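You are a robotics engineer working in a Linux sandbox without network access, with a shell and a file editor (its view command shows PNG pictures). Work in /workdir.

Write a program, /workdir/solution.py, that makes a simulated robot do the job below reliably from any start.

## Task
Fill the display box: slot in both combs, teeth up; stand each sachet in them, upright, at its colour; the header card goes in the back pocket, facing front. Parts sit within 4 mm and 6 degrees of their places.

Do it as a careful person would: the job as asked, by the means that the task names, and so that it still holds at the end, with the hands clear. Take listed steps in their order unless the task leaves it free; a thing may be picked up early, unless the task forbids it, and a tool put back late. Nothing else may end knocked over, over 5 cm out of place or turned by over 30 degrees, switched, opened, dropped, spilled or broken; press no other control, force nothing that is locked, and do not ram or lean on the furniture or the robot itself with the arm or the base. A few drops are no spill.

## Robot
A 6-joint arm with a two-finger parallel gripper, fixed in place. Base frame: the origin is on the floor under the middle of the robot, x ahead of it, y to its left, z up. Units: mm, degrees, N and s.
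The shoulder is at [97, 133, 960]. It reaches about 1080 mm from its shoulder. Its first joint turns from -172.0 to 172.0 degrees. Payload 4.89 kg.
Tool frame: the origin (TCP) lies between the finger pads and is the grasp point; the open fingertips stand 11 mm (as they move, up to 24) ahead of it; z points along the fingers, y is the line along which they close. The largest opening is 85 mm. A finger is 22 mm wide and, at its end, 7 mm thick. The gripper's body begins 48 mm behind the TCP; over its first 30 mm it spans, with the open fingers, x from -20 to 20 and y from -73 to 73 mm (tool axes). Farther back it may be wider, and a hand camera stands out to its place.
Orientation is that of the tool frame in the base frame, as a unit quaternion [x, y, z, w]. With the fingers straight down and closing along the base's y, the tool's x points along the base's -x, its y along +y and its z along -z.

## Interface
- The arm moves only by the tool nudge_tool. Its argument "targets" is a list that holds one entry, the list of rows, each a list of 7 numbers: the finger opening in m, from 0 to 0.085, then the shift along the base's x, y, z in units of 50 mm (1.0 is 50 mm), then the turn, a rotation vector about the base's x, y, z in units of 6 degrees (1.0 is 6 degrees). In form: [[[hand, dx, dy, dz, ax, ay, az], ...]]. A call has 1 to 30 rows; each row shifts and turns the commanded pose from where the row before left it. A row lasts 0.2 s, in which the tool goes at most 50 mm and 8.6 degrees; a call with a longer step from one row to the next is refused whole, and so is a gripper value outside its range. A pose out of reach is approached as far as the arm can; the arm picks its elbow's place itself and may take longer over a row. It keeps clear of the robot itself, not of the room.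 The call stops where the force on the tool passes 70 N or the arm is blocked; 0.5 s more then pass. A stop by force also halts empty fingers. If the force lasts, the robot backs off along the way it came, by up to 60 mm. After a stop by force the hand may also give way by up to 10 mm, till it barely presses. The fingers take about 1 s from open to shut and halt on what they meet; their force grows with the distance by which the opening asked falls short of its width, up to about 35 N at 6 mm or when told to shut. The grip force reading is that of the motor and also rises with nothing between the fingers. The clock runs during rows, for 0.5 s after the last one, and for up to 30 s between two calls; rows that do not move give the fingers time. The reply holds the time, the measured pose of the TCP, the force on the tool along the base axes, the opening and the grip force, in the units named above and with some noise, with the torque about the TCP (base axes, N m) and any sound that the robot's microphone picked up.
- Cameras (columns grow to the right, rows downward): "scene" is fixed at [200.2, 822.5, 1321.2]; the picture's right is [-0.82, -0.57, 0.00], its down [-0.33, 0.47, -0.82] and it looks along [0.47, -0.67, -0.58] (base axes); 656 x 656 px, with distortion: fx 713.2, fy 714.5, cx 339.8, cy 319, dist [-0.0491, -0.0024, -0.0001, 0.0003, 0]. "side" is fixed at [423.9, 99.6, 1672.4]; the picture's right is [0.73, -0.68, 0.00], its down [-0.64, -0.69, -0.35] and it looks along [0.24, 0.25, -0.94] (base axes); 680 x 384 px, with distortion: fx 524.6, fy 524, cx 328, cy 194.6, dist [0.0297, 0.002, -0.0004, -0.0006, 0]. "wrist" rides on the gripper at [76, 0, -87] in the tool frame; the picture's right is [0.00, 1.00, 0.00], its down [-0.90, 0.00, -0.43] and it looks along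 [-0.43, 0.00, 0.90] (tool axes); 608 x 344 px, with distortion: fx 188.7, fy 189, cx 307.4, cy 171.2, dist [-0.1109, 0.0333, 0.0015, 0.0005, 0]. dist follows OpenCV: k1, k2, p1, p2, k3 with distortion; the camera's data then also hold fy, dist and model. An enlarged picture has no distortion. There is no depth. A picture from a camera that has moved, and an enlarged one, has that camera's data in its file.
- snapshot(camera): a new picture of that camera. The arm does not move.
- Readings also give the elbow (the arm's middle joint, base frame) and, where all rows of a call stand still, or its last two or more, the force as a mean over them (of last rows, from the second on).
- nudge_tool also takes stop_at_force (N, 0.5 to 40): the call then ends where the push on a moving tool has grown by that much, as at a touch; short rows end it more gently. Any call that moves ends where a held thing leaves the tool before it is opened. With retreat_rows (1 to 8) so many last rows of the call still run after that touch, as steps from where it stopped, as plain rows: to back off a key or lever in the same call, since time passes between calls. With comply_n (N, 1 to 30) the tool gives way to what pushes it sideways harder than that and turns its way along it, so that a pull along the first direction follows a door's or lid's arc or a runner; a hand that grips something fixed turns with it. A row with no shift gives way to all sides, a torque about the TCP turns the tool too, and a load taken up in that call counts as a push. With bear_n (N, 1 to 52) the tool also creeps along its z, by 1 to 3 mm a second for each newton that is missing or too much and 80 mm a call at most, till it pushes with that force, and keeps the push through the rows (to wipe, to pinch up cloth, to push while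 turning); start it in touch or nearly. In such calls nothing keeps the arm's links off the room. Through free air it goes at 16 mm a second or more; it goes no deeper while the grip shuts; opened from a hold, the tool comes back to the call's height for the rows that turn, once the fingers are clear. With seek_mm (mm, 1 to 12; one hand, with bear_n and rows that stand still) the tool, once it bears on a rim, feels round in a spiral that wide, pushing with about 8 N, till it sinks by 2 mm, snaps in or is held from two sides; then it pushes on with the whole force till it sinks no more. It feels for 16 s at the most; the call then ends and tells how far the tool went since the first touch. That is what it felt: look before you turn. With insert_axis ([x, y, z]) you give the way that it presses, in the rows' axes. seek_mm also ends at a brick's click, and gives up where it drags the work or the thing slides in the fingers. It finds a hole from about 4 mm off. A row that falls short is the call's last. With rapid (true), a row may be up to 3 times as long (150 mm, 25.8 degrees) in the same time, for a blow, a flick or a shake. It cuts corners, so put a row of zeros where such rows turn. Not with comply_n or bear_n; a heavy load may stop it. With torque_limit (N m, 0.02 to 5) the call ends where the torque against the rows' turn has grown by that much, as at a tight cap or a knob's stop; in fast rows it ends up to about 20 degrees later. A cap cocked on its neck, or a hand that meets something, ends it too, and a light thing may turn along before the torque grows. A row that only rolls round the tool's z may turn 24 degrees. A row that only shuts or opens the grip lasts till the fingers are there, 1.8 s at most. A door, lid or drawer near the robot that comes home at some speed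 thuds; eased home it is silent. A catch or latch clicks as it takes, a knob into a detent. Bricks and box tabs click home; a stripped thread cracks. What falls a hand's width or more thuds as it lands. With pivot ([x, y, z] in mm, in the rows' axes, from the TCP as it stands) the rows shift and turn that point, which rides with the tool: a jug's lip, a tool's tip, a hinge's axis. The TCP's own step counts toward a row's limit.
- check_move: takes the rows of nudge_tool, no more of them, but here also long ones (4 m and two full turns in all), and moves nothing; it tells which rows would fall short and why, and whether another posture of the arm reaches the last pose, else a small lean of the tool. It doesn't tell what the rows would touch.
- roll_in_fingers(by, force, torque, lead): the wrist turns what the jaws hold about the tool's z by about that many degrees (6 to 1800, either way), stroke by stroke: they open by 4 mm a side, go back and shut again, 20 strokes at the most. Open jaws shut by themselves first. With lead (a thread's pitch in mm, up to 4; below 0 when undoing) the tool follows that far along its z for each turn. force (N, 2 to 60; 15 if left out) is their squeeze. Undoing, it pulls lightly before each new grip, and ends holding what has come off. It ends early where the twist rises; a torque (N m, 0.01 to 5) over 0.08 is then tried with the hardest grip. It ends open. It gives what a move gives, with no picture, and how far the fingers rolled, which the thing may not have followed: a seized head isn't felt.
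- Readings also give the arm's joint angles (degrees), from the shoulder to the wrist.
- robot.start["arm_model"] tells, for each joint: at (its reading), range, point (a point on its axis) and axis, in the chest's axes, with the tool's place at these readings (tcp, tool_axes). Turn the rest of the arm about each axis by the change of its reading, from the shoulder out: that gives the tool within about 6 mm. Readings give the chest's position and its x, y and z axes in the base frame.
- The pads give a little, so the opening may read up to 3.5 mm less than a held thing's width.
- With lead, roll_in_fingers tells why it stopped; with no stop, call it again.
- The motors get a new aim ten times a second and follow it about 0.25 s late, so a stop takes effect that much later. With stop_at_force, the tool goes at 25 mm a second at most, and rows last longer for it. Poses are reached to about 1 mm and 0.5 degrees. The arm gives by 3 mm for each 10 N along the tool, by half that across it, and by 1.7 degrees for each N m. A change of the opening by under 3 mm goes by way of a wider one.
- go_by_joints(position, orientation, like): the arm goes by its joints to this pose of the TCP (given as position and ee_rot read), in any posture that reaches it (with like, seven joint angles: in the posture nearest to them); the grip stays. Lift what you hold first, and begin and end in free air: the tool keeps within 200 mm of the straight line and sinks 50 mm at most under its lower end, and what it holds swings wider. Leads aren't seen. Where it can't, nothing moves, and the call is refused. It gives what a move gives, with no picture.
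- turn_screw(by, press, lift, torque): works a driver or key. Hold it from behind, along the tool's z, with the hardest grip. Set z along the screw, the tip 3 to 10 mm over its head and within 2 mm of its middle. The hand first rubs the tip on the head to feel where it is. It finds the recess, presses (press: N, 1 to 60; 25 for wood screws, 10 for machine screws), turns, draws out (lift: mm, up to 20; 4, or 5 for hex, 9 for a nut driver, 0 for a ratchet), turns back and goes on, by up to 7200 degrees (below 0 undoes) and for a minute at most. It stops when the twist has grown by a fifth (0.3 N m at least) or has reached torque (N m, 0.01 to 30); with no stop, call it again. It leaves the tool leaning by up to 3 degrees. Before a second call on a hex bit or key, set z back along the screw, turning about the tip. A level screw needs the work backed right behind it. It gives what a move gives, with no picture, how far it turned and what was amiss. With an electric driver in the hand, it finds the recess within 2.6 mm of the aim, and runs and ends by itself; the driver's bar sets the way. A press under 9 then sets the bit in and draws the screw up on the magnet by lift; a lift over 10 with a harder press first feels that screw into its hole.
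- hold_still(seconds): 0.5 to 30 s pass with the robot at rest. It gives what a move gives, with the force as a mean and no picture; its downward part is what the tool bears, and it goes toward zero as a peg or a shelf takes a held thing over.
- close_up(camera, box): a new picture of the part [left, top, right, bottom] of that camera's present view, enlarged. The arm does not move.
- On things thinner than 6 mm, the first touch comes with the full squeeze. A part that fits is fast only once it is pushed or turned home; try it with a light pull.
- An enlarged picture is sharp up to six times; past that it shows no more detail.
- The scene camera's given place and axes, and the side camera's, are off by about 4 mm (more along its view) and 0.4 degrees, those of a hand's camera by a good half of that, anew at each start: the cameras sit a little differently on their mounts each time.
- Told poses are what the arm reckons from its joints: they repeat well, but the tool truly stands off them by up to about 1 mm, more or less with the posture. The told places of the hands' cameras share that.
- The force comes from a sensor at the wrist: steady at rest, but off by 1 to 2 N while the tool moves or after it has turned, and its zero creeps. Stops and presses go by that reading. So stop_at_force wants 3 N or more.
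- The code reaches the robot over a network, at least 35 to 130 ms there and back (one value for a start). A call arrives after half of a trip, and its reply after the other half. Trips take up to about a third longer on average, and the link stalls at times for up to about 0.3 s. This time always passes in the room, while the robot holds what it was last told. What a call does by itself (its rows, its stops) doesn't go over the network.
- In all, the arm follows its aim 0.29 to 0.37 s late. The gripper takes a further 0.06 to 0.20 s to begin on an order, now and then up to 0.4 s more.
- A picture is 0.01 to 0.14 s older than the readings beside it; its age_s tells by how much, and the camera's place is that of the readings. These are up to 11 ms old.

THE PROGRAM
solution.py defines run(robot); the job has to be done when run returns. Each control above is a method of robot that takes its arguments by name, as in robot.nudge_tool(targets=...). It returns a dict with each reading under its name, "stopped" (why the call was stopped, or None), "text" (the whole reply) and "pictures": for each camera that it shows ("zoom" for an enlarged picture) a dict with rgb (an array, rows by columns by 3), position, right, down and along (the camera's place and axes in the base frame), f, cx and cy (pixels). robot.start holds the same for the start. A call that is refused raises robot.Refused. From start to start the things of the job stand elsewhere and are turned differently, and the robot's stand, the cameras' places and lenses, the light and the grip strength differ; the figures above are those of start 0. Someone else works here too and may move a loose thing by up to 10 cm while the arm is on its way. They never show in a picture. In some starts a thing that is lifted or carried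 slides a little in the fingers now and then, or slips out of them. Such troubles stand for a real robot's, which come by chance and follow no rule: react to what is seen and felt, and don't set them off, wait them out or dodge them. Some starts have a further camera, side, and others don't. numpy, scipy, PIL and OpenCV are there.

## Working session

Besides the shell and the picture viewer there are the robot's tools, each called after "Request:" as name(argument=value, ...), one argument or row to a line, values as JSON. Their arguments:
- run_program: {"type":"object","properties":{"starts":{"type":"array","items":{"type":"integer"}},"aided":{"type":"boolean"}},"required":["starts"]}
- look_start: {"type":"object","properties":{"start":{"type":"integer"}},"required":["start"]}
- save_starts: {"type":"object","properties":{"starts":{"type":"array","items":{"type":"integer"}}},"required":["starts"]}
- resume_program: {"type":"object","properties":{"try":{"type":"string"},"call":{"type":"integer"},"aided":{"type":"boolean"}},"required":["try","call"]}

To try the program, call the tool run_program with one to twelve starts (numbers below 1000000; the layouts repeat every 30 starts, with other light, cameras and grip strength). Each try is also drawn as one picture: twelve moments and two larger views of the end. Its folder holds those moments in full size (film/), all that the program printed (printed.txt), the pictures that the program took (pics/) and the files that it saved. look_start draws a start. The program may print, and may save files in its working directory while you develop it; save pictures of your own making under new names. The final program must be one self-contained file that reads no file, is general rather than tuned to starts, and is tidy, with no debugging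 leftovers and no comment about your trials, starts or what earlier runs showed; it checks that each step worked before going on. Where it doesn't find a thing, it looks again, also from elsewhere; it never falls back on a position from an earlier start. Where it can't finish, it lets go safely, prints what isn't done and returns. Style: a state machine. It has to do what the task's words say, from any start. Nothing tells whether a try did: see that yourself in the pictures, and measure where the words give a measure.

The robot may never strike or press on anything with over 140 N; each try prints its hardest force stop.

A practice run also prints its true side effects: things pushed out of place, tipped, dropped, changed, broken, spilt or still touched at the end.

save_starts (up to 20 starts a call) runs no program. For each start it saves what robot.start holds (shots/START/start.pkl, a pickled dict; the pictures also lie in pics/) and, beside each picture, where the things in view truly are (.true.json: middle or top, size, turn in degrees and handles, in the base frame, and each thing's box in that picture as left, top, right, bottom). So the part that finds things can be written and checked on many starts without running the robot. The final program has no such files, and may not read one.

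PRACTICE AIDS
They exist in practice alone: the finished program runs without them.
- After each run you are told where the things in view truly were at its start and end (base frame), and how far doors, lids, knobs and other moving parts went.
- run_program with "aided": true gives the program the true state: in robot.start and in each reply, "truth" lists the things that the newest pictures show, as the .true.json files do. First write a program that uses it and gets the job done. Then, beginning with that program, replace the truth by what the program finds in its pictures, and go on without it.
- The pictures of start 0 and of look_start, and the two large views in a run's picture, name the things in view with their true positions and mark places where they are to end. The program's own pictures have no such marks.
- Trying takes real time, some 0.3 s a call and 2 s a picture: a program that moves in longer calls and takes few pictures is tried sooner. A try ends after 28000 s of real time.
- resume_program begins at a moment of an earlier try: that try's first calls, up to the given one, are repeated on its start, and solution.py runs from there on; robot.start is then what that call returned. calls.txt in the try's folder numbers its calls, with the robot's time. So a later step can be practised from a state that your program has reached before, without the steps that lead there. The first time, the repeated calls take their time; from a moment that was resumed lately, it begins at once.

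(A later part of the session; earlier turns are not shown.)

```bash
cd /workdir/dev && cat build.py && cat p1_geometry.py p2_shapes.py p3_fit.py
```

```text
import glob,sys,re,os
os.chdir(os.path.dirname(os.path.abspath(__file__)))
src=''.join(open(f).read().rstrip('\n')+'\n\n\n' for f in sorted(glob.glob('p[0-9]_*.py'))).rstrip('\n')+'\n'
if 'final' not in sys.argv:
    states=re.findall(r'    def (\w+)\(self\):',src[src.index('    # -- states'):])
    states=[s for s in states if re.search(r'self\.%s\b(?!\()'%s,src)]
    src+=open('monitor.py').read().replace('STATES',' '.join(states))
    for extra in sys.argv[1:]: src+=open(extra).read()
open('../solution.py','w').write(src); compile(src,'solution.py','exec'); print(len(src.split('\n')),'lines')
"""Fill the display box with its two combs, the sachets and the header card.

Things are found by colour, then measured by fitting their known shapes to the edges in the
hand camera's pictures. Lengths are in mm and angles in degrees; poses are 4 x 4 matrices.
"""
import itertools
from collections import Counter
from dataclasses import dataclass
from functools import cached_property

import cv2
import numpy as np
from scipy.ndimage import gaussian_filter1d, maximum_filter1d
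from scipy.optimize import least_squares
from scipy.spatial.transform import Rotation

# ---------------------------------------------------------------- poses

X, Y, Z = np.eye(3)


def pose(x=0.0, y=0.0, z=0.0, rx=0.0, ry=0.0, rz=0.0):
    """A shift and a turn given as a rotation vector."""
    matrix = np.eye(4)
    matrix[:3, :3] = cv2.Rodrigues(np.radians([rx, ry, rz]))[0]
    matrix[:3, 3] = x, y, z
    return matrix


def twist(matrix):
    """The six numbers from which pose() makes this matrix."""
    return np.r_[matrix[:3, 3], Rotation.from_matrix(matrix[:3, :3]).as_rotvec(degrees=True)]


def inverse(matrix):
    return np.linalg.inv(matrix)


def transform(matrix, points):
    return np.asarray(points, float) @ matrix[:3, :3].T + matrix[:3, 3]


def shifted(matrix, shift):
    """The pose moved by a vector of the base frame."""
    return pose(*shift) @ matrix


def heading(matrix):
    return np.degrees(np.arctan2(matrix[1, 0], matrix[0, 0]))


def wrapped(angle, period=360.0):
    return (angle + period / 2) % period - period / 2


def norm(vector):
    return float(np.linalg.norm(vector))


def grid(xs, ys, zs):
    return np.stack(np.meshgrid(xs, ys, zs, indexing="ij"), axis=-1).reshape(-1, 3).astype(float)


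# ---------------------------------------------------------------- shapes of the things
# Each shape has its origin in the middle of its foot, x along its long side and z up.
# The box's y points to its back; the card's print faces -y.

BOX_HALF_X, BOX_HALF_Y, WALL, RIM, BACK_RIM, FLOOR = 107.0, 67.0, 3.0, 45.0, 57.0, 4.0
INNER_Y = (-64.0, 56.0)
MIDDLE_Y = sum(INNER_Y) / 2
GUIDES_Y = (MIDDLE_Y + 30.0, MIDDLE_Y - 30.0)
POCKET_Y = 61.5
STRIPE, STRIPE_HALF_Y = 63.5, 56.8
PITCH, SLOT, SPINE, SLOTS = 21.4, 6.4, 12.0, 9
COMB_SIZE = (207.0, 4.0, 42.0)
SACHET_SIZE = (115.0, 5.0, 80.0)
CARD_SIZE = (150.0, 3.0, 135.0)
LABEL_HALF = 43.0
RACK_FLOOR, RACK_TOP = 4.0, 28.0
COLOURS = ("green", "yellow", "red")


class Shape:
    """A hull to keep clear of, blocks that hide, and points on the edges that show in a picture."""

    def __init__(self, size):
        self.size = np.array(size, float)
        self.hull = np.array([[self.size * (-0.5, -0.5, 0), self.size * (0.5, 0.5, 1)]])
        self.blocks = np.zeros((0, 2, 3))
        self.points, self.tangents, self.lighter = (np.zeros((0, 3)) for _ in range(3))

    def add_block(self, xs, ys, zs):
        block = np.sort(np.array([xs, ys, zs], float), axis=1).T
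        self.blocks = np.concatenate([self.blocks, block[None]])

    def add_edge(self, start, end, lighter=(0, 0, 0), spacing=5.0):
        """lighter points along the face on the edge's lighter side, where that is known."""
        start, end = np.array(start, float), np.array(end, float)
        count = max(1, round(norm(end - start) / spacing))
        steps = (np.arange(count)[:, None] + 0.5) / count
        self.points = np.r_[self.points, start + steps * (end - start)]
        self.tangents = np.r_[self.tangents, np.tile((end - start) / norm(end - start), (count, 1))]
        self.lighter = np.r_[self.lighter, np.tile(lighter, (count, 1))]

    def add_top(self, xs, ys, z, spacing=5.0):
        """The outline of a light face that looks up."""
        (x0, x1), (y0, y1) = sorted(xs), sorted(ys)
        self.add_edge((x0, y0, z), (x1, y0, z), Y, spacing)
        self.add_edge((x0, y1, z), (x1, y1, z), -Y, spacing)
        self.add_edge((x0, y0, z), (x0, y1, z), X, spacing)
        self.add_edge((x1, y0, z), (x1, y1, z), -X, spacing)

    def skin(self, spacing=10.0):
        """Points on the faces of the blocks."""
        clouds = []
        for low, high in self.blocks:
            points = grid(*(np.linspace(a, b, int((b - a) / spacing) + 2) for a, b in zip(low, high)))
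            clouds.append(points[np.any((points == low) | (points == high), axis=1)])
        return np.concatenate(clouds)


def box_shape():
    shape = Shape((2 * BOX_HALF_X, 2 * BOX_HALF_Y, BACK_RIM))
    outer, inner, back = BOX_HALF_X, BOX_HALF_X - WALL, BOX_HALF_Y - WALL
    shape.add_block((-outer, outer), (-BOX_HALF_Y, INNER_Y[0]), (0, RIM))
    shape.add_block((-outer, outer), (INNER_Y[1], INNER_Y[1] + WALL), (0, RIM))
    shape.add_block((-outer, outer), (back, BOX_HALF_Y), (0, BACK_RIM))
    shape.hull = np.array([[(-outer, -BOX_HALF_Y, 0), (outer, back, RIM)], shape.blocks[-1]])
    shape.add_top((-outer, outer), (back, BOX_HALF_Y), BACK_RIM)
    shape.add_edge((-outer, -BOX_HALF_Y, RIM), (outer, -BOX_HALF_Y, RIM), Y)
    for side in (-1, 1):
        shape.add_block((side * inner, side * outer), (-BOX_HALF_Y, back), (0, RIM))
        shape.add_edge((side * outer, -BOX_HALF_Y, RIM), (side * outer, back, RIM), -side * X, 2.5)
        gaps = [INNER_Y[0], GUIDES_Y[1] - 9, GUIDES_Y[1] + 9, GUIDES_Y[0] - 9, GUIDES_Y[0] + 9, INNER_Y[1]]
        for y0, y1 in zip(gaps[::2], gaps[1::2]):
            shape.add_edge((side * inner, y0, RIM), (side * inner, y1, RIM), side * X, 2.5)
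        for guide, way in itertools.product(GUIDES_Y, (-1, 1)):
            rib_x, rib_y = (side * (inner - 8), side * inner), guide + way * 8.5
            shape.add_block(rib_x, (guide + way * 4.0, rib_y), (0, RIM))
            shape.add_edge((rib_x[0], rib_y, RIM), (rib_x[1], rib_y, RIM), -way * Y, 2.5)
        for x in (side * 0.5 * STRIPE, side * 1.5 * STRIPE):
            shape.add_edge((x, MIDDLE_Y - STRIPE_HALF_Y, FLOOR), (x, MIDDLE_Y + STRIPE_HALF_Y, FLOOR))
        y = MIDDLE_Y + side * STRIPE_HALF_Y
        shape.add_edge((-1.5 * STRIPE, y, FLOOR), (1.5 * STRIPE, y, FLOOR))
    return shape


def comb_shape():
    shape = Shape(COMB_SIZE)
    half_x, half_y, top = shape.size / (2, 2, 1)
    bevel_x, shoulder = 3.0, top - 5.0
    shape.add_block((-half_x, half_x), (-half_y, half_y), (0, SPINE))
    for middle in (np.arange(SLOTS + 1) - SLOTS / 2) * PITCH:
        x0, x1 = np.clip(middle + np.array([-1, 1]) * (PITCH - SLOT) / 2, -half_x, half_x)
        shape.add_block((x0, x1), (-half_y, half_y), (0, shoulder))
        shape.add_block((x0 + bevel_x, x1 - bevel_x), (-half_y, half_y), (0, top))
        shape.add_top((x0 + bevel_x, x1 - bevel_x), (-half_y, half_y), top, 2.5)
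        for x, way in ((x0, 1), (x1, -1)):
            shape.add_edge((x, -half_y, shoulder), (x, half_y, shoulder), (way * bevel_x, 0, 5.0), 2.0)
            for y in (-half_y, half_y):
                shape.add_edge((x, y, SPINE), (x, y, shoulder), spacing=12.0)
    for middle in (np.arange(SLOTS) - (SLOTS - 1) / 2) * PITCH:
        shape.add_top((middle - SLOT / 2, middle + SLOT / 2), (-half_y, half_y), SPINE, 4.0)
    return shape


def sachet_shape():
    shape = Shape(SACHET_SIZE)
    half_x, _, top = shape.size / (2, 2, 1)
    shape.add_block((1 - half_x, half_x - 1), (-0.2, 0.2), (1, top - 1))
    shape.add_block((-38, 38), (-2, 2), (10, top - 10))
    shape.add_edge((-half_x, 0, top), (half_x, 0, top), spacing=4.0)
    for side in (-1, 1):
        shape.add_edge((side * half_x, 0, RACK_TOP), (side * half_x, 0, top), spacing=4.0)
        for y in (-1.0, 1.0):
            shape.add_edge((side * LABEL_HALF, y, RACK_TOP), (side * LABEL_HALF, y, top), spacing=4.0)
    return shape


def card_shape():
    shape = Shape(CARD_SIZE)
    half_x, half_y, top = shape.size / (2, 2, 1)
    shape.add_block((-half_x, half_x), (-half_y, half_y), (0, top))
    for y in (-half_y, half_y):
        shape.add_edge((-half_x, y, top), (half_x, y, top), spacing=4.0)
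        for x in (-half_x, half_x):
            shape.add_edge((x, y, RACK_TOP), (x, y, top), spacing=4.0)
    return shape


def hand_shape(opening):
    """The gripper in the tool frame: its body, then each finger from the tip back."""
    shape = Shape((40, 146, 100))
    half, rise = opening / 2, 13.0 * (opening / 85.0) ** 2.5
    shape.add_block((-20, 20), (-73, 73), (-100, -48))
    for side in (-1, 1):
        shape.add_block((-11, 11), (side * half, side * (half + 7.5)), (-14 - rise, 24 - rise))
        shape.add_block((-11, 11), (side * half, side * (half + 14)), (-14 - rise, 18 - rise))
        shape.add_block((-18, 18), (side * 0.8 * half, side * (half + 30)), (-35 - rise, -13 - rise))
        shape.add_block((-20, 20), (side * 0.4 * half, side * (0.6 * half + 46)), (-55 - rise, -30 - rise))
    return shape


def wrist_shape():
    """What stands behind the fingers: knuckles, body, camera and the arm's last link."""
    shape = Shape((150, 146, 290))
    shape.add_block((-14, 14), (-33, 33), (-24, -17))
    shape.add_block((-14, 14), (-52, 52), (-40, -26))
    shape.add_block((-20, 20), (-73, 73), (-78, -42))
    shape.add_block((-45, 45), (-45, 45), (-290, -78))
    shape.add_block((-57, 100), (-20, 20), (-115, -75))
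    return shape


BOX, COMB, SACHET, CARD = box_shape(), comb_shape(), sachet_shape(), card_shape()


class Body:
    """A thing and where it is believed to be. It rides along with its holder, if it has one."""

    def __init__(self, name, shape, matrix, colour=None):
        self.name, self.shape, self.colour = name, shape, colour
        self.holder, self.local = None, matrix

    @property
    def pose(self):
        return self.local if self.holder is None else self.holder.pose @ self.local

    @pose.setter
    def pose(self, matrix):
        self.local = matrix if self.holder is None else inverse(self.holder.pose) @ matrix

    def attach(self, holder):
        matrix, self.holder = self.pose, holder
        self.pose = matrix

    def corners(self):
        half_x, half_y, height = self.shape.size / (2, 2, 1)
        return transform(self.pose, grid((-half_x, half_x), (-half_y, half_y), (0, height)))

    def distance(self, points):
        """From the nearest of the points to the thing's hull."""
        local = transform(inverse(self.pose), points)
        return min(np.linalg.norm(local - np.clip(local, low, high), axis=1).min() for low, high in self.shape.hull)


# ---------------------------------------------------------------- measuring in pictures

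def lens_matrix(picture):
    return np.array([[picture["f"], 0, picture["cx"]], [0, picture["fy"], picture["cy"]], [0, 0, 1]], float)


class View:
    """An undistorted picture. mount is the camera's six-number offset from its told pose."""

    def __init__(self, picture, mount=None, hand=None):
        self.rgb = np.asarray(picture["rgb"], np.float32)
        self.f, self.centre = picture["f"], np.array([picture["cx"], picture["cy"]])
        if "dist" in picture:
            self.rgb = cv2.undistort(self.rgb, lens_matrix(picture), np.array(picture["dist"], float), None,
                                     lens_matrix(dict(picture, fy=self.f)))
        axes = np.array([picture["right"], picture["down"], picture["along"]], float).T
        self.told = pose(*picture["position"])
        self.told[:3, :3] = Rotation.from_matrix(axes).as_matrix()
        self.mount = np.zeros(6) if mount is None else mount
        self.hand = hand

    @property
    def pose(self):
        return self.told @ pose(*self.mount)

    def project(self, points, camera=None):
        local = transform(inverse(self.pose if camera is None else camera), points)
        return self.centre + self.f * local[..., :2] / np.maximum(local[..., 2:], 1.0)

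    def shows(self, points, bodies, border=3):
        """Which points lie in the picture and are hidden neither by a body nor by the hand."""
        pixels = self.project(points)
        seen = np.all((pixels >= border) & (pixels < np.array(self.rgb.shape[1::-1]) - border), axis=1)
        for body in [*bodies, *([self.hand] if self.hand else [])]:
            back = inverse(body.pose)
            starts = transform(back, points[seen])[:, None]
            rays = transform(back, self.pose[:3, 3]) - starts
            rays[rays == 0] = 1e-9
            low = (body.shape.blocks[:, 0] + 0.1 - starts) / rays
            high = (body.shape.blocks[:, 1] - 0.1 - starts) / rays
            enter, leave = np.minimum(low, high).max(axis=2), np.maximum(low, high).min(axis=2)
            seen[seen] = ~np.any((np.maximum(enter, 0.002) < leave) & (enter < 0.9), axis=1)
        return seen

    def sample(self, image, pixels):
        pixels = np.asarray(pixels, np.float32)
        return cv2.remap(image, pixels[..., 0], pixels[..., 1], cv2.INTER_LINEAR, borderMode=cv2.BORDER_REPLICATE)

    @cached_property
    def colours(self):
        return colour_maps(self.rgb)

    @cached_property
    def uncovered(self):
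        """One where the picture shows the room, zero on the hand and on the border."""
        height, width = self.rgb.shape[:2]
        pixels = grid(np.linspace(0, width - 1, 80), np.linspace(0, height - 1, 60), 0)
        rays = np.c_[(pixels[:, :2] - self.centre) / self.f, np.ones(len(pixels))]
        seen = self.shows(transform(self.pose, 300 * rays), []).reshape(80, 60).T
        return cv2.resize(seen.astype(np.float32), (width, height), interpolation=cv2.INTER_NEAREST)


class Trace:
    """The visible edge points of a body in one view, and the contrast across each."""

    STEP = 0.5

    def __init__(self, view, body, others):
        self.view = view
        points = transform(body.pose, body.shape.points)
        tangents, lighter = body.shape.tangents @ body.pose[:3, :3].T, body.shape.lighter @ body.pose[:3, :3].T
        pixels = view.project(points)
        along = view.project(points + tangents) - pixels
        length = np.linalg.norm(along, axis=1)
        scale = view.f / np.linalg.norm(points - view.pose[:3, 3], axis=1)
        self.seen = view.shows(points, {body, *others}) & (length > 0.15 * scale)
        self.points, self.pixels = points[self.seen], pixels[self.seen]
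        self.along = along[self.seen] / length[self.seen, None]
        self.across = self.along[:, ::-1] * (1, -1)
        towards = view.project(self.points + 0.1 * lighter[self.seen]) - self.pixels
        self.polarity = np.sign(np.round(np.sum(towards * self.across, axis=1), 3))

    def scan(self, reach):
        """Measure the contrast up to reach pixels to either side of each point."""
        self.half = int(np.ceil(reach / self.STEP)) + 2
        offsets = np.arange(-self.half - 6, self.half + 7) * self.STEP
        line = self.pixels[:, None] + offsets[:, None] * self.across[:, None]
        profile = np.mean([self.view.sample(self.view.rgb, line + k * self.along[:, None])
                           for k in (-2, -1, 0, 1, 2)], axis=0)
        slope = gaussian_filter1d(profile, 0.7 / self.STEP, axis=1, order=1)[:, 6:-6] / self.STEP
        level = gaussian_filter1d(profile.mean(axis=2), 2 / self.STEP, axis=1)[:, 6:-6]
        self.slope = np.linalg.norm(slope, axis=2)
        contrast = self.slope / (level + 25)
        wrong_way = self.polarity[:, None] * slope.sum(axis=2) < 0
        self.strength = np.where(wrong_way, 0.3, 1.0) * contrast ** 2 / (contrast ** 2 + 0.07 ** 2)
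        self.peaks = np.zeros(self.slope.shape, bool)
        self.peaks[:, 1:-1] = (self.slope[:, 1:-1] >= self.slope[:, :-2]) & (self.slope[:, 1:-1] > self.slope[:, 2:])

    def nearest_edges(self, reach):
        """The offset in pixels and the strength of the best edge near each point."""
        self.scan(reach)
        offsets = np.arange(-self.half, self.half + 1) * self.STEP
        merit = self.peaks * self.strength * np.exp(-0.5 * (offsets / (0.7 * reach)) ** 2)
        rows, best = np.arange(len(merit)), np.clip(merit.argmax(axis=1), 1, 2 * self.half - 1)
        before, peak, after = (self.slope[rows, best + k] for k in (-1, 0, 1))
        fraction = np.clip(0.5 * (before - after) / np.minimum(before - 2 * peak + after, -1e-6), -0.5, 0.5)
        return offsets[best] + fraction * self.STEP, (self.peaks * self.strength)[rows, best]

    def sensitivity(self, frame):
        """Pixels across each edge for a unit of each of the six motions of a frame."""
        arms = self.points - frame[:3, 3]
        motions = [*frame[:3, :3].T, *(np.radians(np.cross(axis, arms)) for axis in frame[:3, :3].T)]
        return np.stack([np.sum((self.view.project(self.points + 0.1 * motion) - self.pixels) * self.across, axis=1)
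                         for motion in motions], axis=1) / 0.1


def traces_of(body, views, others):
    traces = [Trace(view, body, others) for view in views]
    return [trace for trace in traces if len(trace.points) >= 4]


def search_edges(body, views, others, spans, frame):
    """Try the motions of the frame within spans on a grid; move the body by the best one."""
    traces = traces_of(body, views, others)
    if not traces:
        return
    spans = np.array(spans, float)
    gains = np.concatenate([trace.sensitivity(frame) for trace in traces])
    sweep = spans * np.sqrt(np.mean(gains ** 2, axis=0))
    step = 0.6
    while np.prod(2 * np.ceil(sweep / step) + 1) * len(gains) > 1.5e7:
        step *= 1.15
    axes = [np.linspace(-span, span, 2 * int(np.ceil(pixels / step)) + 1) for span, pixels in zip(spans, sweep)]
    motions = np.stack(np.meshgrid(*axes, indexing="ij"), axis=-1).reshape(-1, 6).astype(np.float32)
    for trace in traces:
        trace.scan(min(150.0, (np.abs(gains) @ spans).max()) + 2)
    ridges = np.concatenate([trace.peaks * trace.strength for trace in traces])
    ridges = maximum_filter1d(ridges, 1 + 2 * int(step / Trace.STEP), axis=1)
    ridges = gaussian_filter1d(ridges, max(0.6, 0.5 * step) / Trace.STEP, axis=1).astype(np.float32)
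    half = traces[0].half
    score = np.zeros(len(motions), np.float32)
    for ridge, gain in zip(ridges, (gains / Trace.STEP).astype(np.float32)):
        score += ridge.take((motions @ gain + (half + 0.5)).astype(np.int32), mode="clip")
    score *= 1 - 0.02 * np.sum((motions / np.maximum(spans, 1e-6)) ** 2, axis=1)
    body.pose = frame @ pose(*motions[score.argmax()]) @ inverse(frame) @ body.pose


def fit_edges(body, views, others, searches, spread):
    """Move the body onto its edges; return the share of edge points that agree.

    searches lists the spans of coarse searches, and spread how far each of the six motions
    is expected to go. Both are in the body's axes, about the middle of its top.
    """
    offset = pose(z=body.shape.size[2])
    start = body.pose @ offset
    for spans in searches:
        search_edges(body, views, others, spans, body.pose @ offset)
    stiffness = 1 / np.maximum(spread, 1e-3) ** 2
    agreement = 0.0
    for reach in (2.5, 2.0, 1.5, 1.5):
        traces = traces_of(body, views, others)
        if not traces:
            return 0.0
        frame = body.pose @ offset
        gains = np.concatenate([trace.sensitivity(frame) for trace in traces])
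        offsets, strengths = np.concatenate([trace.nearest_edges(reach) for trace in traces], axis=1)
        gone, motion = twist(inverse(start) @ frame), np.zeros(6)
        for _ in range(5):
            weights = strengths / (1 + ((offsets - gains @ motion) / (0.35 * reach)) ** 2)
            weighted = gains.T * weights
            motion = np.linalg.solve(weighted @ gains + np.diag(stiffness), weighted @ offsets - stiffness * gone)
        body.pose = frame @ pose(*motion) @ inverse(offset)
        agreement = float(np.mean((np.abs(offsets - gains @ motion) < 1.0) & (strengths > 0.35)))
    return agreement


def calibrate(box, views, others):
    """Find the hand camera's offset, and the box's pose, from views of the box from several sides."""
    mount = views[0].mount
    matches = []
    for view in views:
        seen = Body(box.name, BOX, box.pose, box.colour)
        agreement = fit_edges(seen, [view], others, [(9, 9, 0, 0, 0, 2.5), (2, 2, 7, 0, 0, 0)], (9, 9, 5, 0.6, 0.6, 3))
        if agreement < 0.5:
            continue
        trace = Trace(view, seen, others)
        offsets, strengths = trace.nearest_edges(1.5)
        matches.append((view, transform(inverse(seen.pose), trace.points), trace.across,
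                        trace.pixels + offsets[:, None] * trace.across, np.sqrt(strengths)))
    if len(matches) < 3:
        return False
    start = box.pose
    spread = np.r_[2.5, 2.5, 2.5, 0.25, 0.25, 0.25, 20, 20, 10, 5, np.tile([0.3, 0.3, 0.3, 0.05, 0.05, 0.05], len(matches))]

    def box_pose(values):
        return start @ pose(*values[6:9], 0, 0, values[9])

    def misfits(values):
        parts = [values / spread]
        for (view, points, across, pixels, weights), play in zip(matches, values[10:].reshape(-1, 6)):
            camera = view.told @ pose(*values[:6]) @ pose(*play)
            off = np.sum((view.project(transform(box_pose(values), points), camera) - pixels) * across, axis=1)
            parts.append(weights * np.sign(off) * np.sqrt(2 * np.hypot(1, off / 0.5) - 2) * 0.5)
        return np.concatenate(parts)

    values = least_squares(misfits, np.zeros(len(spread)), x_scale=spread, diff_step=1e-4).x
    if np.abs(values / spread).max() > 5:
        return False
    mount[:] = values[:6]
    box.pose = box_pose(values)
    return True
```

```bash
cd /workdir/dev && cat p4_find.py p5_arm.py p6_plan.py
```

```text
# ---------------------------------------------------------------- finding by colour
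# A pattern lists (colour, weight, points): where a thing shows that colour, and, with a
# weight below zero, where round it the colour has to end.

def ramp(values, zero, one):
    return np.clip((values - zero) / (one - zero), 0, 1)


def colour_maps(rgb):
    """How well each pixel fits each of the colours that the things have."""
    hue, saturation, value = cv2.split(cv2.cvtColor(cv2.GaussianBlur(rgb, (0, 0), 0.8) / 255, cv2.COLOR_RGB2HSV))
    hue = wrapped(hue - 60) + 60
    maps = {
        "green": ramp(hue, 60, 85) * ramp(hue, 190, 170) * ramp(saturation, 0.12, 0.25),
        "yellow": ramp(hue, 35, 42) * ramp(hue, 80, 66) * ramp(saturation * hue / 60, 0.3, 0.5),
        "red": ramp(hue, -30, -15) * ramp(hue, 20, 10) * ramp(saturation, 0.42, 0.58),
        "white": ramp(saturation, 0.28, 0.15) * ramp(value, 0.4, 0.7),
    }
    maps["print"] = np.maximum.reduce([maps[colour] for colour in COLOURS])
    return maps


def box_pattern(stripes):
    ys = MIDDLE_Y + np.linspace(-1, 1, 5) * (STRIPE_HALF_Y - 7)
    xs = np.linspace(-1, 1, 3) * (STRIPE / 2 - 6)
    pattern = [(colour, 1 / 3, grid(k * STRIPE + xs, ys, FLOOR)) for k, colour in enumerate(stripes, -1)]
    ring = np.r_[grid(np.array([-1, 1]) * (1.5 * STRIPE + 7), ys, FLOOR),
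                 grid(np.linspace(-80, 80, 6), MIDDLE_Y + np.array([-1, 1]) * (STRIPE_HALF_Y + 8), FLOOR)]
    return pattern + [("print", -0.7, ring)]


def comb_pattern():
    teeth, top = (np.arange(SLOTS + 1) - SLOTS / 2) * PITCH, COMB_SIZE[2]
    beyond = grid(np.array([-1, 1]) * (teeth[-1] + PITCH), 0, top)
    return [("white", 1.0, grid(teeth, 0, top)), ("white", -0.8, grid(teeth, (-11, 11), top)),
            ("white", -0.2, grid(teeth[1:] - PITCH / 2, 0, top)), ("white", -0.2, beyond)]


def sheet_pattern(colour, half_length, top):
    """An upright sheet whose colour reaches its upper edge."""
    xs = np.linspace(-1, 1, 7) * (half_length - 5)
    beyond = grid(np.array([-1, 1]) * (half_length + 6), 0, (top - 7, top - 36))
    return [(colour, 0.65, grid(xs, 0, top - 7)), (colour, 0.35, grid(xs, 0, top - 36)),
            (colour, -0.6, grid(xs, 0, top + 9)), (colour, -0.4, beyond)]


def pattern_of(body):
    if body.shape is BOX:
        return box_pattern(body.colour)
    if body.shape is COMB:
        return comb_pattern()
    if body.shape is CARD:
        return sheet_pattern("green", CARD_SIZE[0] / 2, CARD_SIZE[2])
    return sheet_pattern(body.colour, LABEL_HALF, SACHET_SIZE[2])


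def colour_at(views, colour, points):
    """The mean over the views of a colour at an array of points; zero where no view shows one."""
    total, count = np.zeros((2, *points.shape[:-1]), np.float32)
    for view in views:
        pixels = view.project(points)
        valid = view.sample(view.uncovered, pixels)
        total += valid * view.sample(view.colours[colour], pixels)
        count += valid
    return total / np.maximum(count, 1.0)


def candidates(pattern, views, centre, radius, yaws, cell=2.0, count=1):
    """The best (score, pose) of a pattern that stands level with the centre, within radius of it."""
    half = int(radius / cell)
    margin = int(max(np.linalg.norm(points[:, :2], axis=1).max() for _, _, points in pattern) / cell) + 2
    steps = np.arange(-half - margin, half + margin + 1) * cell
    plane = (grid(steps, steps, 0) + centre).reshape(len(steps), len(steps), 3)
    layers = {(colour, z): None for colour, _, points in pattern for z in points[:, 2]}
    layers = {(colour, z): colour_at(views, colour, plane + z * Z) for colour, z in layers}
    size = 2 * half + 1
    best, best_yaw = np.full((2, size, size), -1.0, np.float32)
    for yaw in yaws:
        score = np.zeros((size, size), np.float32)
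        for colour, weight, points in pattern:
            cells = np.round(transform(pose(rz=yaw), points)[:, :2] / cell).astype(int) + margin
            score += weight / len(points) * sum(layers[colour, z][i:i + size, j:j + size]
                                                for (i, j), z in zip(cells, points[:, 2]))
        best_yaw[score > best] = yaw
        best = np.maximum(best, score)
    peaks = np.argwhere((best == cv2.dilate(best, np.ones((9, 9)))) & (best > 0.1))
    peaks = sorted(peaks, key=lambda peak: -best[tuple(peak)])[:count]
    return [(float(best[i, j]), pose(*plane[i + margin, j + margin], 0, 0, best_yaw[i, j])) for i, j in peaks]


def colour_match(body, views, others):
    """The share of the body's visible coloured points that show their colour."""
    matches = []
    for view, (colour, weight, points) in itertools.product(views, pattern_of(body)):
        points = transform(body.pose, points)
        points = points[view.shows(points, [other for other in others if other is not body])]
        if weight > 0 and len(points):
            matches.extend(view.sample(view.colours[colour], view.project(points)[None])[0])
    return float(np.mean(matches)) if matches else 0.0


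def measure(body, views, others, slack=4.0):
    """Refit a body that stands within slack of where it is believed; return whether it is there."""
    believed = body.pose
    turn = np.degrees(slack / (body.shape.size[0] / 2))
    lean = {BOX: (0, 0), COMB: (0.7, 0.2)}.get(body.shape, (2.0, 0.2))
    agreement = fit_edges(body, views, others, [(slack, slack, 0, 0, 0, turn)], (slack, slack, 1.0, *lean, turn))
    there = agreement > 0.5 and colour_match(body, views, others) > 0.3
    if not there:
        body.pose = believed
    return there


def stripe_orders():
    return [COLOURS[k:] + COLOURS[:k] for k in range(len(COLOURS))]


def box_candidates(views, centre, radius, heights, cell, count=1):
    """Boxes whose floor stripes would explain the views, the likeliest first."""
    found = [(score, Body("display box", BOX, matrix, stripes))
             for stripes, height in itertools.product(stripe_orders(), heights)
             for score, matrix in candidates(box_pattern(stripes), views, np.r_[centre[:2], height], radius,
                                             np.arange(0, 360, 1.25 * cell), cell, count)]
    return [box for score, box in sorted(found, key=lambda entry: -entry[0]) if score > 0.45]


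def face_box(box, views):
    """The box fitted to its edges, either way round, or None if neither way fits."""
    about_stripes = pose(0, MIDDLE_Y, 0, rz=180) @ pose(0, -MIDDLE_Y, 0)
    options = [box, Body(box.name, BOX, box.pose @ about_stripes, box.colour[::-1])]
    searches = [(8, 8, 0, 0, 0, 4), (3, 3, 14, 0, 0, 0), (3, 3, 2, 0, 0, 1)]
    agreements = [np.mean([fit_edges(option, [view], [], searches, (8, 8, 10, 0, 0, 4)) for view in views])
                  for option in options]
    return options[np.argmax(agreements)] if max(agreements) > 0.5 else None


def face_card(card, views, others):
    """Turn the card's frame so that its print faces -y; return whether a face was seen well enough."""
    lettering = grid(np.linspace(-55, 55, 56), 0, np.linspace(0.45, 0.9, 25) * CARD_SIZE[2])
    points, vote = transform(card.pose, lettering), 0.0
    for view in views:
        eye = transform(inverse(card.pose), view.pose[:3, 3]) - lettering.mean(axis=0)
        seen = view.shows(points, [other for other in others if other is not card])
        if abs(eye[1]) > 0.25 * norm(eye) and seen.mean() > 0.7:
            shade = np.log(view.sample(view.rgb, view.project(points).reshape(56, 25, 2)).mean(axis=2) + 10)
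            detail = (shade - cv2.GaussianBlur(shade, (0, 0), 3)).ravel()[seen].std()
            vote += -eye[1] / norm(eye) * np.clip(np.log(detail / 0.09), -1, 1)
    if vote < 0:
        card.pose = card.pose @ pose(rz=180)
    return abs(vote) > 0.1


def find_standing(shape, colour, wanted, views, centre, radius, others):
    """Up to so many parts of one sort that stand in racks and are not among the others."""
    name = {COMB: "comb", CARD: "header card"}.get(shape, f"{colour} sachet")
    found = []
    pattern = pattern_of(Body(name, shape, None, colour))
    for score, matrix in candidates(pattern, views, centre, radius, np.arange(0, 180, 3), count=wanted + 5):
        part, known = Body(name, shape, matrix, colour), [*others, *found]
        top = transform(matrix, grid(np.linspace(-0.4, 0.4, 15) * shape.size[0], 0, shape.size[2] - 10))
        if len(found) == wanted or score < 0.3 or any(body.distance(top) < 6 for body in known):
            continue
        if measure(part, views, known, 8.0) and (shape is not CARD or face_card(part, views, known)):
            found.append(part)
    return found


# ---------------------------------------------------------------- the arm

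SHOULDER, WRIST_LENGTH, WRIST_OFFSET, WRIST_LINK = np.array([60.0, 0.0, 960.0]), 242.0, 133.0, 100.0
MAX_STRETCH, MAX_ROLL = 806.0, 165.0
FINGERTIP = 24.0
DOWN = pose(ry=180)
WRIST_SKIN = wrist_shape().skin(12.0)


class Mishap(Exception):
    """A step did not go as planned."""


def pointing(yaw, pitch=0.0):
    """Fingers down, the camera looking along yaw; pitch swings the fingers that way too."""
    return pose(rz=yaw) @ pose(ry=-pitch) @ DOWN


def bearing(point):
    return np.degrees(np.arctan2(point[1] - SHOULDER[1], point[0] - SHOULDER[0]))


def posture(tool):
    """How far upper arm and forearm stretch for this pose, and the first and last joint's angles."""
    wrist = tool[:3, 3] - WRIST_LENGTH * tool[:3, 2] - SHOULDER
    first = np.arctan2(wrist[1], wrist[0]) - np.arcsin(min(1.0, WRIST_OFFSET / norm(wrist[:2])))
    side = np.array([-np.sin(first), np.cos(first), 0.0])
    link = np.cross(tool[:3, 2], side)
    link /= norm(link)
    last = np.arctan2(link @ tool[:3, 1], -link @ tool[:3, 0])
    return norm(wrist - WRIST_OFFSET * side - WRIST_LINK * link), np.degrees(first), np.degrees(last)


def tilt_and_yaw(tool):
    """The tool's tilt from fingers down, as a rotation vector, and its yaw as the last joint counts it."""
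    axis = np.cross(-Z, tool[:3, 2])
    tilt = np.degrees(np.arccos(np.clip(-tool[2, 2], -1, 1))) * axis / max(norm(axis), 1e-9)
    _, first, last = posture(tool)
    return np.r_[tilt[:2], first - last + wrapped(heading(pose(0, 0, 0, *-tilt) @ tool @ DOWN) - first + last)]


def between(start, end, step):
    """Poses on the way from start to end, at most step mm and 7 degrees apart."""
    first, last = (np.r_[tool[:3, 3], tilt_and_yaw(tool)] for tool in (start, end))
    count = int(max(norm((last - first)[:3]) / step, norm((last - first)[3:]) / 7.0)) + 1
    return [pose(*values[:5]) @ pointing(values[5]) for values in np.linspace(first, last, count + 1)[1:]]


def leaned(tool, pivot, limit, axis=None):
    """The pose, leaned towards the robot about a level axis just enough to be reached, or None."""
    across = pose(rz=bearing(pivot))[:3, 1]
    axis = -across if axis is None else -np.sign(axis @ across) * axis
    for angle in np.arange(0, limit + 0.01, 0.5):
        candidate = pose(*pivot, *(angle * axis)) @ pose(*-pivot) @ tool
        stretch, _, last = posture(candidate)
        if stretch <= MAX_STRETCH:
            return candidate if abs(last) <= MAX_ROLL else None
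    return None


class Arm:
    """Moves the tool to poses of the base frame, and takes pictures with the hand camera."""

    def __init__(self, robot):
        self.robot, self.reading = robot, robot.start
        self.lens = robot.start["pictures"]["wrist"]
        self.camera = inverse(self.pose) @ View(self.lens).told
        self.mount = np.zeros(6)
        self.opening = 85.0

    @property
    def pose(self):
        matrix = pose(*self.reading["position"])
        matrix[:3, :3] = Rotation.from_quat(self.reading["ee_rot"]).as_matrix()
        return matrix

    @property
    def width(self):
        return self.reading["gripper_width"]

    def move(self, *targets, step=40.0, touch=None, rest=0):
        """Go through the poses. With touch (N), stop at a contact and return whether there was one."""
        poses = [self.pose]
        for target in targets:
            poses += between(poses[-1], target, step)
        poses += poses[-1:] * rest
        rows = [[self.opening / 1000, *(b[:3, 3] - a[:3, 3]) / 50, *twist(b @ inverse(a))[3:] / 6]
                for a, b in zip(poses, poses[1:])]
        options = {"stop_at_force": touch} if touch else {}
        for first in range(0, len(rows), 30):
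            self.reading = self.robot.nudge_tool(targets=[np.array(rows[first:first + 30]).tolist()], **options)
            stopped = self.reading["stopped"]
            if touch and stopped and "as much as was asked" in stopped:
                return True
            if stopped:
                raise Mishap(stopped)
        if norm(self.pose[:3, 3] - poses[-1][:3, 3]) > 6.0:
            raise Mishap("the arm fell short of its aim")
        return False

    def settle(self, target, point, tolerance=0.35):
        """Correct the pose until a point of the tool frame is plumb with where the target has it."""
        for _ in range(4):
            miss = transform(target, point) - transform(self.pose, point)
            turned = norm(twist(inverse(target) @ self.pose)[3:]) > 0.45
            if norm(miss[:2]) < tolerance and not turned:
                return
            self.move(target if turned else shifted(self.pose, miss), rest=1)

    def set_fingers(self, opening):
        self.opening = opening
        self.move(rest=3)

    def look(self, points, border=15.0):
        """An enlarged picture that just holds the points."""
        height, width = self.lens["rgb"].shape[:2]
        local = transform(inverse(self.pose @ self.camera), points)
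        rays = np.c_[np.clip(local[:, :2] / np.maximum(local[:, 2:], 10.0), -1.7, 1.7), np.ones(len(local))]
        pixels = cv2.projectPoints(rays, np.zeros(3), np.zeros(3), lens_matrix(self.lens),
                                   np.array(self.lens["dist"], float))[0][:, 0]
        low, high = np.clip([pixels.min(axis=0) - border, pixels.max(axis=0) + border], 0, (width, height))
        half = np.clip(np.max((high - low) / (width, height)), 0.3, 1.0) * np.array([width, height]) / 2
        middle = np.clip((low + high) / 2, half, (width, height) - half)
        reply = self.robot.close_up(camera="wrist", box=np.round(np.r_[middle - half, middle + half]).astype(int).tolist())
        return View(reply["pictures"]["zoom"], self.mount, Body("hand", hand_shape(self.width), self.pose))


def clearance(tools, points, bodies):
    """The least gap between the bodies and some points of the tool frame, over several poses."""
    cloud = np.concatenate([transform(tool, points) for tool in tools])
    cloud = cloud[cloud[:, 2] < max((body.corners()[:, 2].max() for body in bodies), default=0) + 30]
    return min((body.distance(cloud) for body in bodies if len(cloud)), default=30.0)


def route(start, goal, points, bodies):
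    """Waypoints from start to goal that lift the points of the tool frame clear over the bodies."""
    wanted = min(22.0, 0.8 * clearance([start, goal], points, bodies))
    for height in max(start[2, 3], goal[2, 3]) + np.arange(0, 260, 15):
        over = [shifted(tool, (height - tool[2, 3]) * Z) for tool in (start, goal)]
        over = [tool if height - end[2, 3] < 1 else leaned(tool, tool[:3, 3] - 100 * Z, 30)
                for tool, end in zip(over, (start, goal))]
        if over[0] is None or over[1] is None:
            continue
        way = [start, *over, goal]
        tools = [tool for a, b in zip(way, way[1:]) for tool in between(a, b, 10.0)]
        if max(posture(tool)[0] for tool in tools) < MAX_STRETCH + 5 and clearance(tools, points, bodies) >= wanted:
            return [b for a, b in zip(way, way[1:]) if not np.allclose(a, b)]
    raise Mishap("there is no free way for the hand")


# ---------------------------------------------------------------- how each part is handled

@dataclass(frozen=True)
class Kind:
    """How to handle a kind of part. Heights are those of its foot over the foot of the box."""
    width: float                # between the shut fingers
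    opening: float              # of the fingers as they come down round it
    holds: tuple                # where along it the fingers may take it
    depth: float                # of the grasp point under its top
    max_pitch: float            # of the hand, within the part's plane
    side_step: float            # of the camera, to see its face
    lifted: float               # clear of its rack and its neighbours
    high: float                 # clear of all that is in the box before it
    hover: float                # just over the mouth of its slot
    mouth: float
    seat: float
    max_lean: float = 0.0       # out of its plane, which its rack and its slot leave room for


KINDS = {
    COMB: Kind(4.0, 22.0, tuple(PITCH * np.arange(-3, 4)), -1.0, 55, 0.0, 68.0, 80.0, 58.0, RIM, FLOOR),
    SACHET: Kind(5.0, 22.0, (-15.0, 0.0, 15.0), 2.0, 35, 45.0, 104.0, 118.0, 66.0, FLOOR + COMB_SIZE[2], FLOOR + SPINE),
    CARD: Kind(3.0, 30.0, (-55.0, -28.0, 0.0, 28.0, 55.0), 4.0, 50, 60.0, 48.0, 118.0, 70.0, RIM, FLOOR, 5.5),
}
POCKET_PLAY, AIR_LEAN = 1.4, 10.0


@dataclass(eq=False)
class Place:
    """Where a part belongs, in the box's frame."""
    name: str
    shape: Shape
    local: np.ndarray
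    colour: str = None

    def suits(self, part):
        return part.shape is self.shape and part.colour == self.colour


def places_in(box):
    places = [Place(f"{name} comb", COMB, pose(0, y, FLOOR)) for name, y in zip(("back", "front"), GUIDES_Y)]
    for slot in range(SLOTS):
        colour = box.colour[slot * len(box.colour) // SLOTS]
        local = pose((slot - (SLOTS - 1) / 2) * PITCH, MIDDLE_Y, KINDS[SACHET].seat, rz=90)
        places.append(Place(f"{colour} sachet in slot {slot + 1}", SACHET, local, colour))
    return places + [Place("header card", CARD, pose(0, POCKET_Y, FLOOR))]


def misplacement(part, target):
    """The shift of the part's middle from its place, in the place's axes, and the angle between them."""
    middle = pose(z=part.shape.size[2] / 2)
    turns = (0,) if part.shape is CARD else (0, 180)
    errors = [twist(inverse(target @ middle) @ part.pose @ middle @ pose(rz=turn)) for turn in turns]
    error = min(errors, key=lambda error: norm(error[3:]))
    return error[:3], norm(error[3:])


def upright(part):
    """The part's pose once the fingers have righted it in its slot."""
    foot = transform(part.pose, (0, 0, 12)) - 12 * Z
    return pose(*foot, rz=heading(part.pose))


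def holding(foot, height, grip, max_lean):
    """The tool pose that holds a part with its foot at a height over the pose foot, or None."""
    raised = shifted(foot, height * Z)
    return leaned(raised @ grip, raised[:3, 3], max_lean, raised[:3, 0])


def lean_of(matrix):
    return np.degrees(np.arccos(np.clip(matrix[2, 2], -1, 1)))


def picking(foot, grip, kind):
    """The tool poses with open fingers over the part, at the grasp, and with the part lifted."""
    lifted = holding(foot, kind.lifted - RACK_FLOOR, grip, 1.5 * kind.max_lean)
    grasp = holding(foot, 0, grip, kind.max_lean)
    return None if lifted is None or grasp is None else (grasp, lifted)


def placing(target, grip, kind):
    """The tool poses with the part high over its place, hovering, and as deep in as it is taken."""
    stages = (kind.high, AIR_LEAN), (kind.hover, 1.3 * kind.max_lean), (kind.mouth - 15.0, kind.max_lean)
    tools = [holding(target, height - kind.seat, grip, max_lean) for height, max_lean in stages]
    if any(tool is None for tool in tools):
        return None
    lean = np.radians(lean_of(tools[2] @ inverse(grip)))
    depth = min(kind.mouth - kind.seat, POCKET_PLAY / max(np.tan(lean), 1e-3))
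    return tools[0], tools[1], shifted(tools[2], (15.0 - depth) * Z)


def choose_grip(part, target, bodies):
    """The tool's pose in the part's frame, and the turn of the target, that suit both ends best."""
    kind, foot = KINDS[part.shape], upright(part)
    pitches = np.arange(-kind.max_pitch, kind.max_pitch + 1, 5)
    turns = (0,) if part.shape is CARD else (0, 180)
    options = []
    for hold, pitch, side in itertools.product(kind.holds, pitches, (0, 180)):
        grip = pose(hold, 0, part.shape.size[2] - kind.depth) @ pointing(side, pitch)
        pick = picking(foot, grip, kind)
        for turn in turns if pick else ():
            place = placing(target @ pose(rz=turn), grip, kind)
            if place:
                leans = sum(lean_of(tool @ inverse(grip)) for tool in (pick[0], place[2]))
                strain = max(posture(tool)[0] for tool in (*pick, *place)) - (MAX_STRETCH - 15)
                rolls = [posture(tool)[2] for tool in (pick[0], place[2])]
                swing = abs(rolls[0] - rolls[1]) + abs(rolls[0]) / 4
                cost = max(-pitch, 1.5 * pitch) / 10 + abs(hold) / 25 + 2 * leans + max(strain, 0) / 8 + swing / 60
                options.append((cost, grip, turn, [*pick, *place]))
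    others = [body for body in bodies if body is not part]
    for _, grip, turn, tools in sorted(options, key=lambda option: option[0]):
        if clearance(tools, WRIST_SKIN, others) > 3.0:
            return grip, turn
    return None
```

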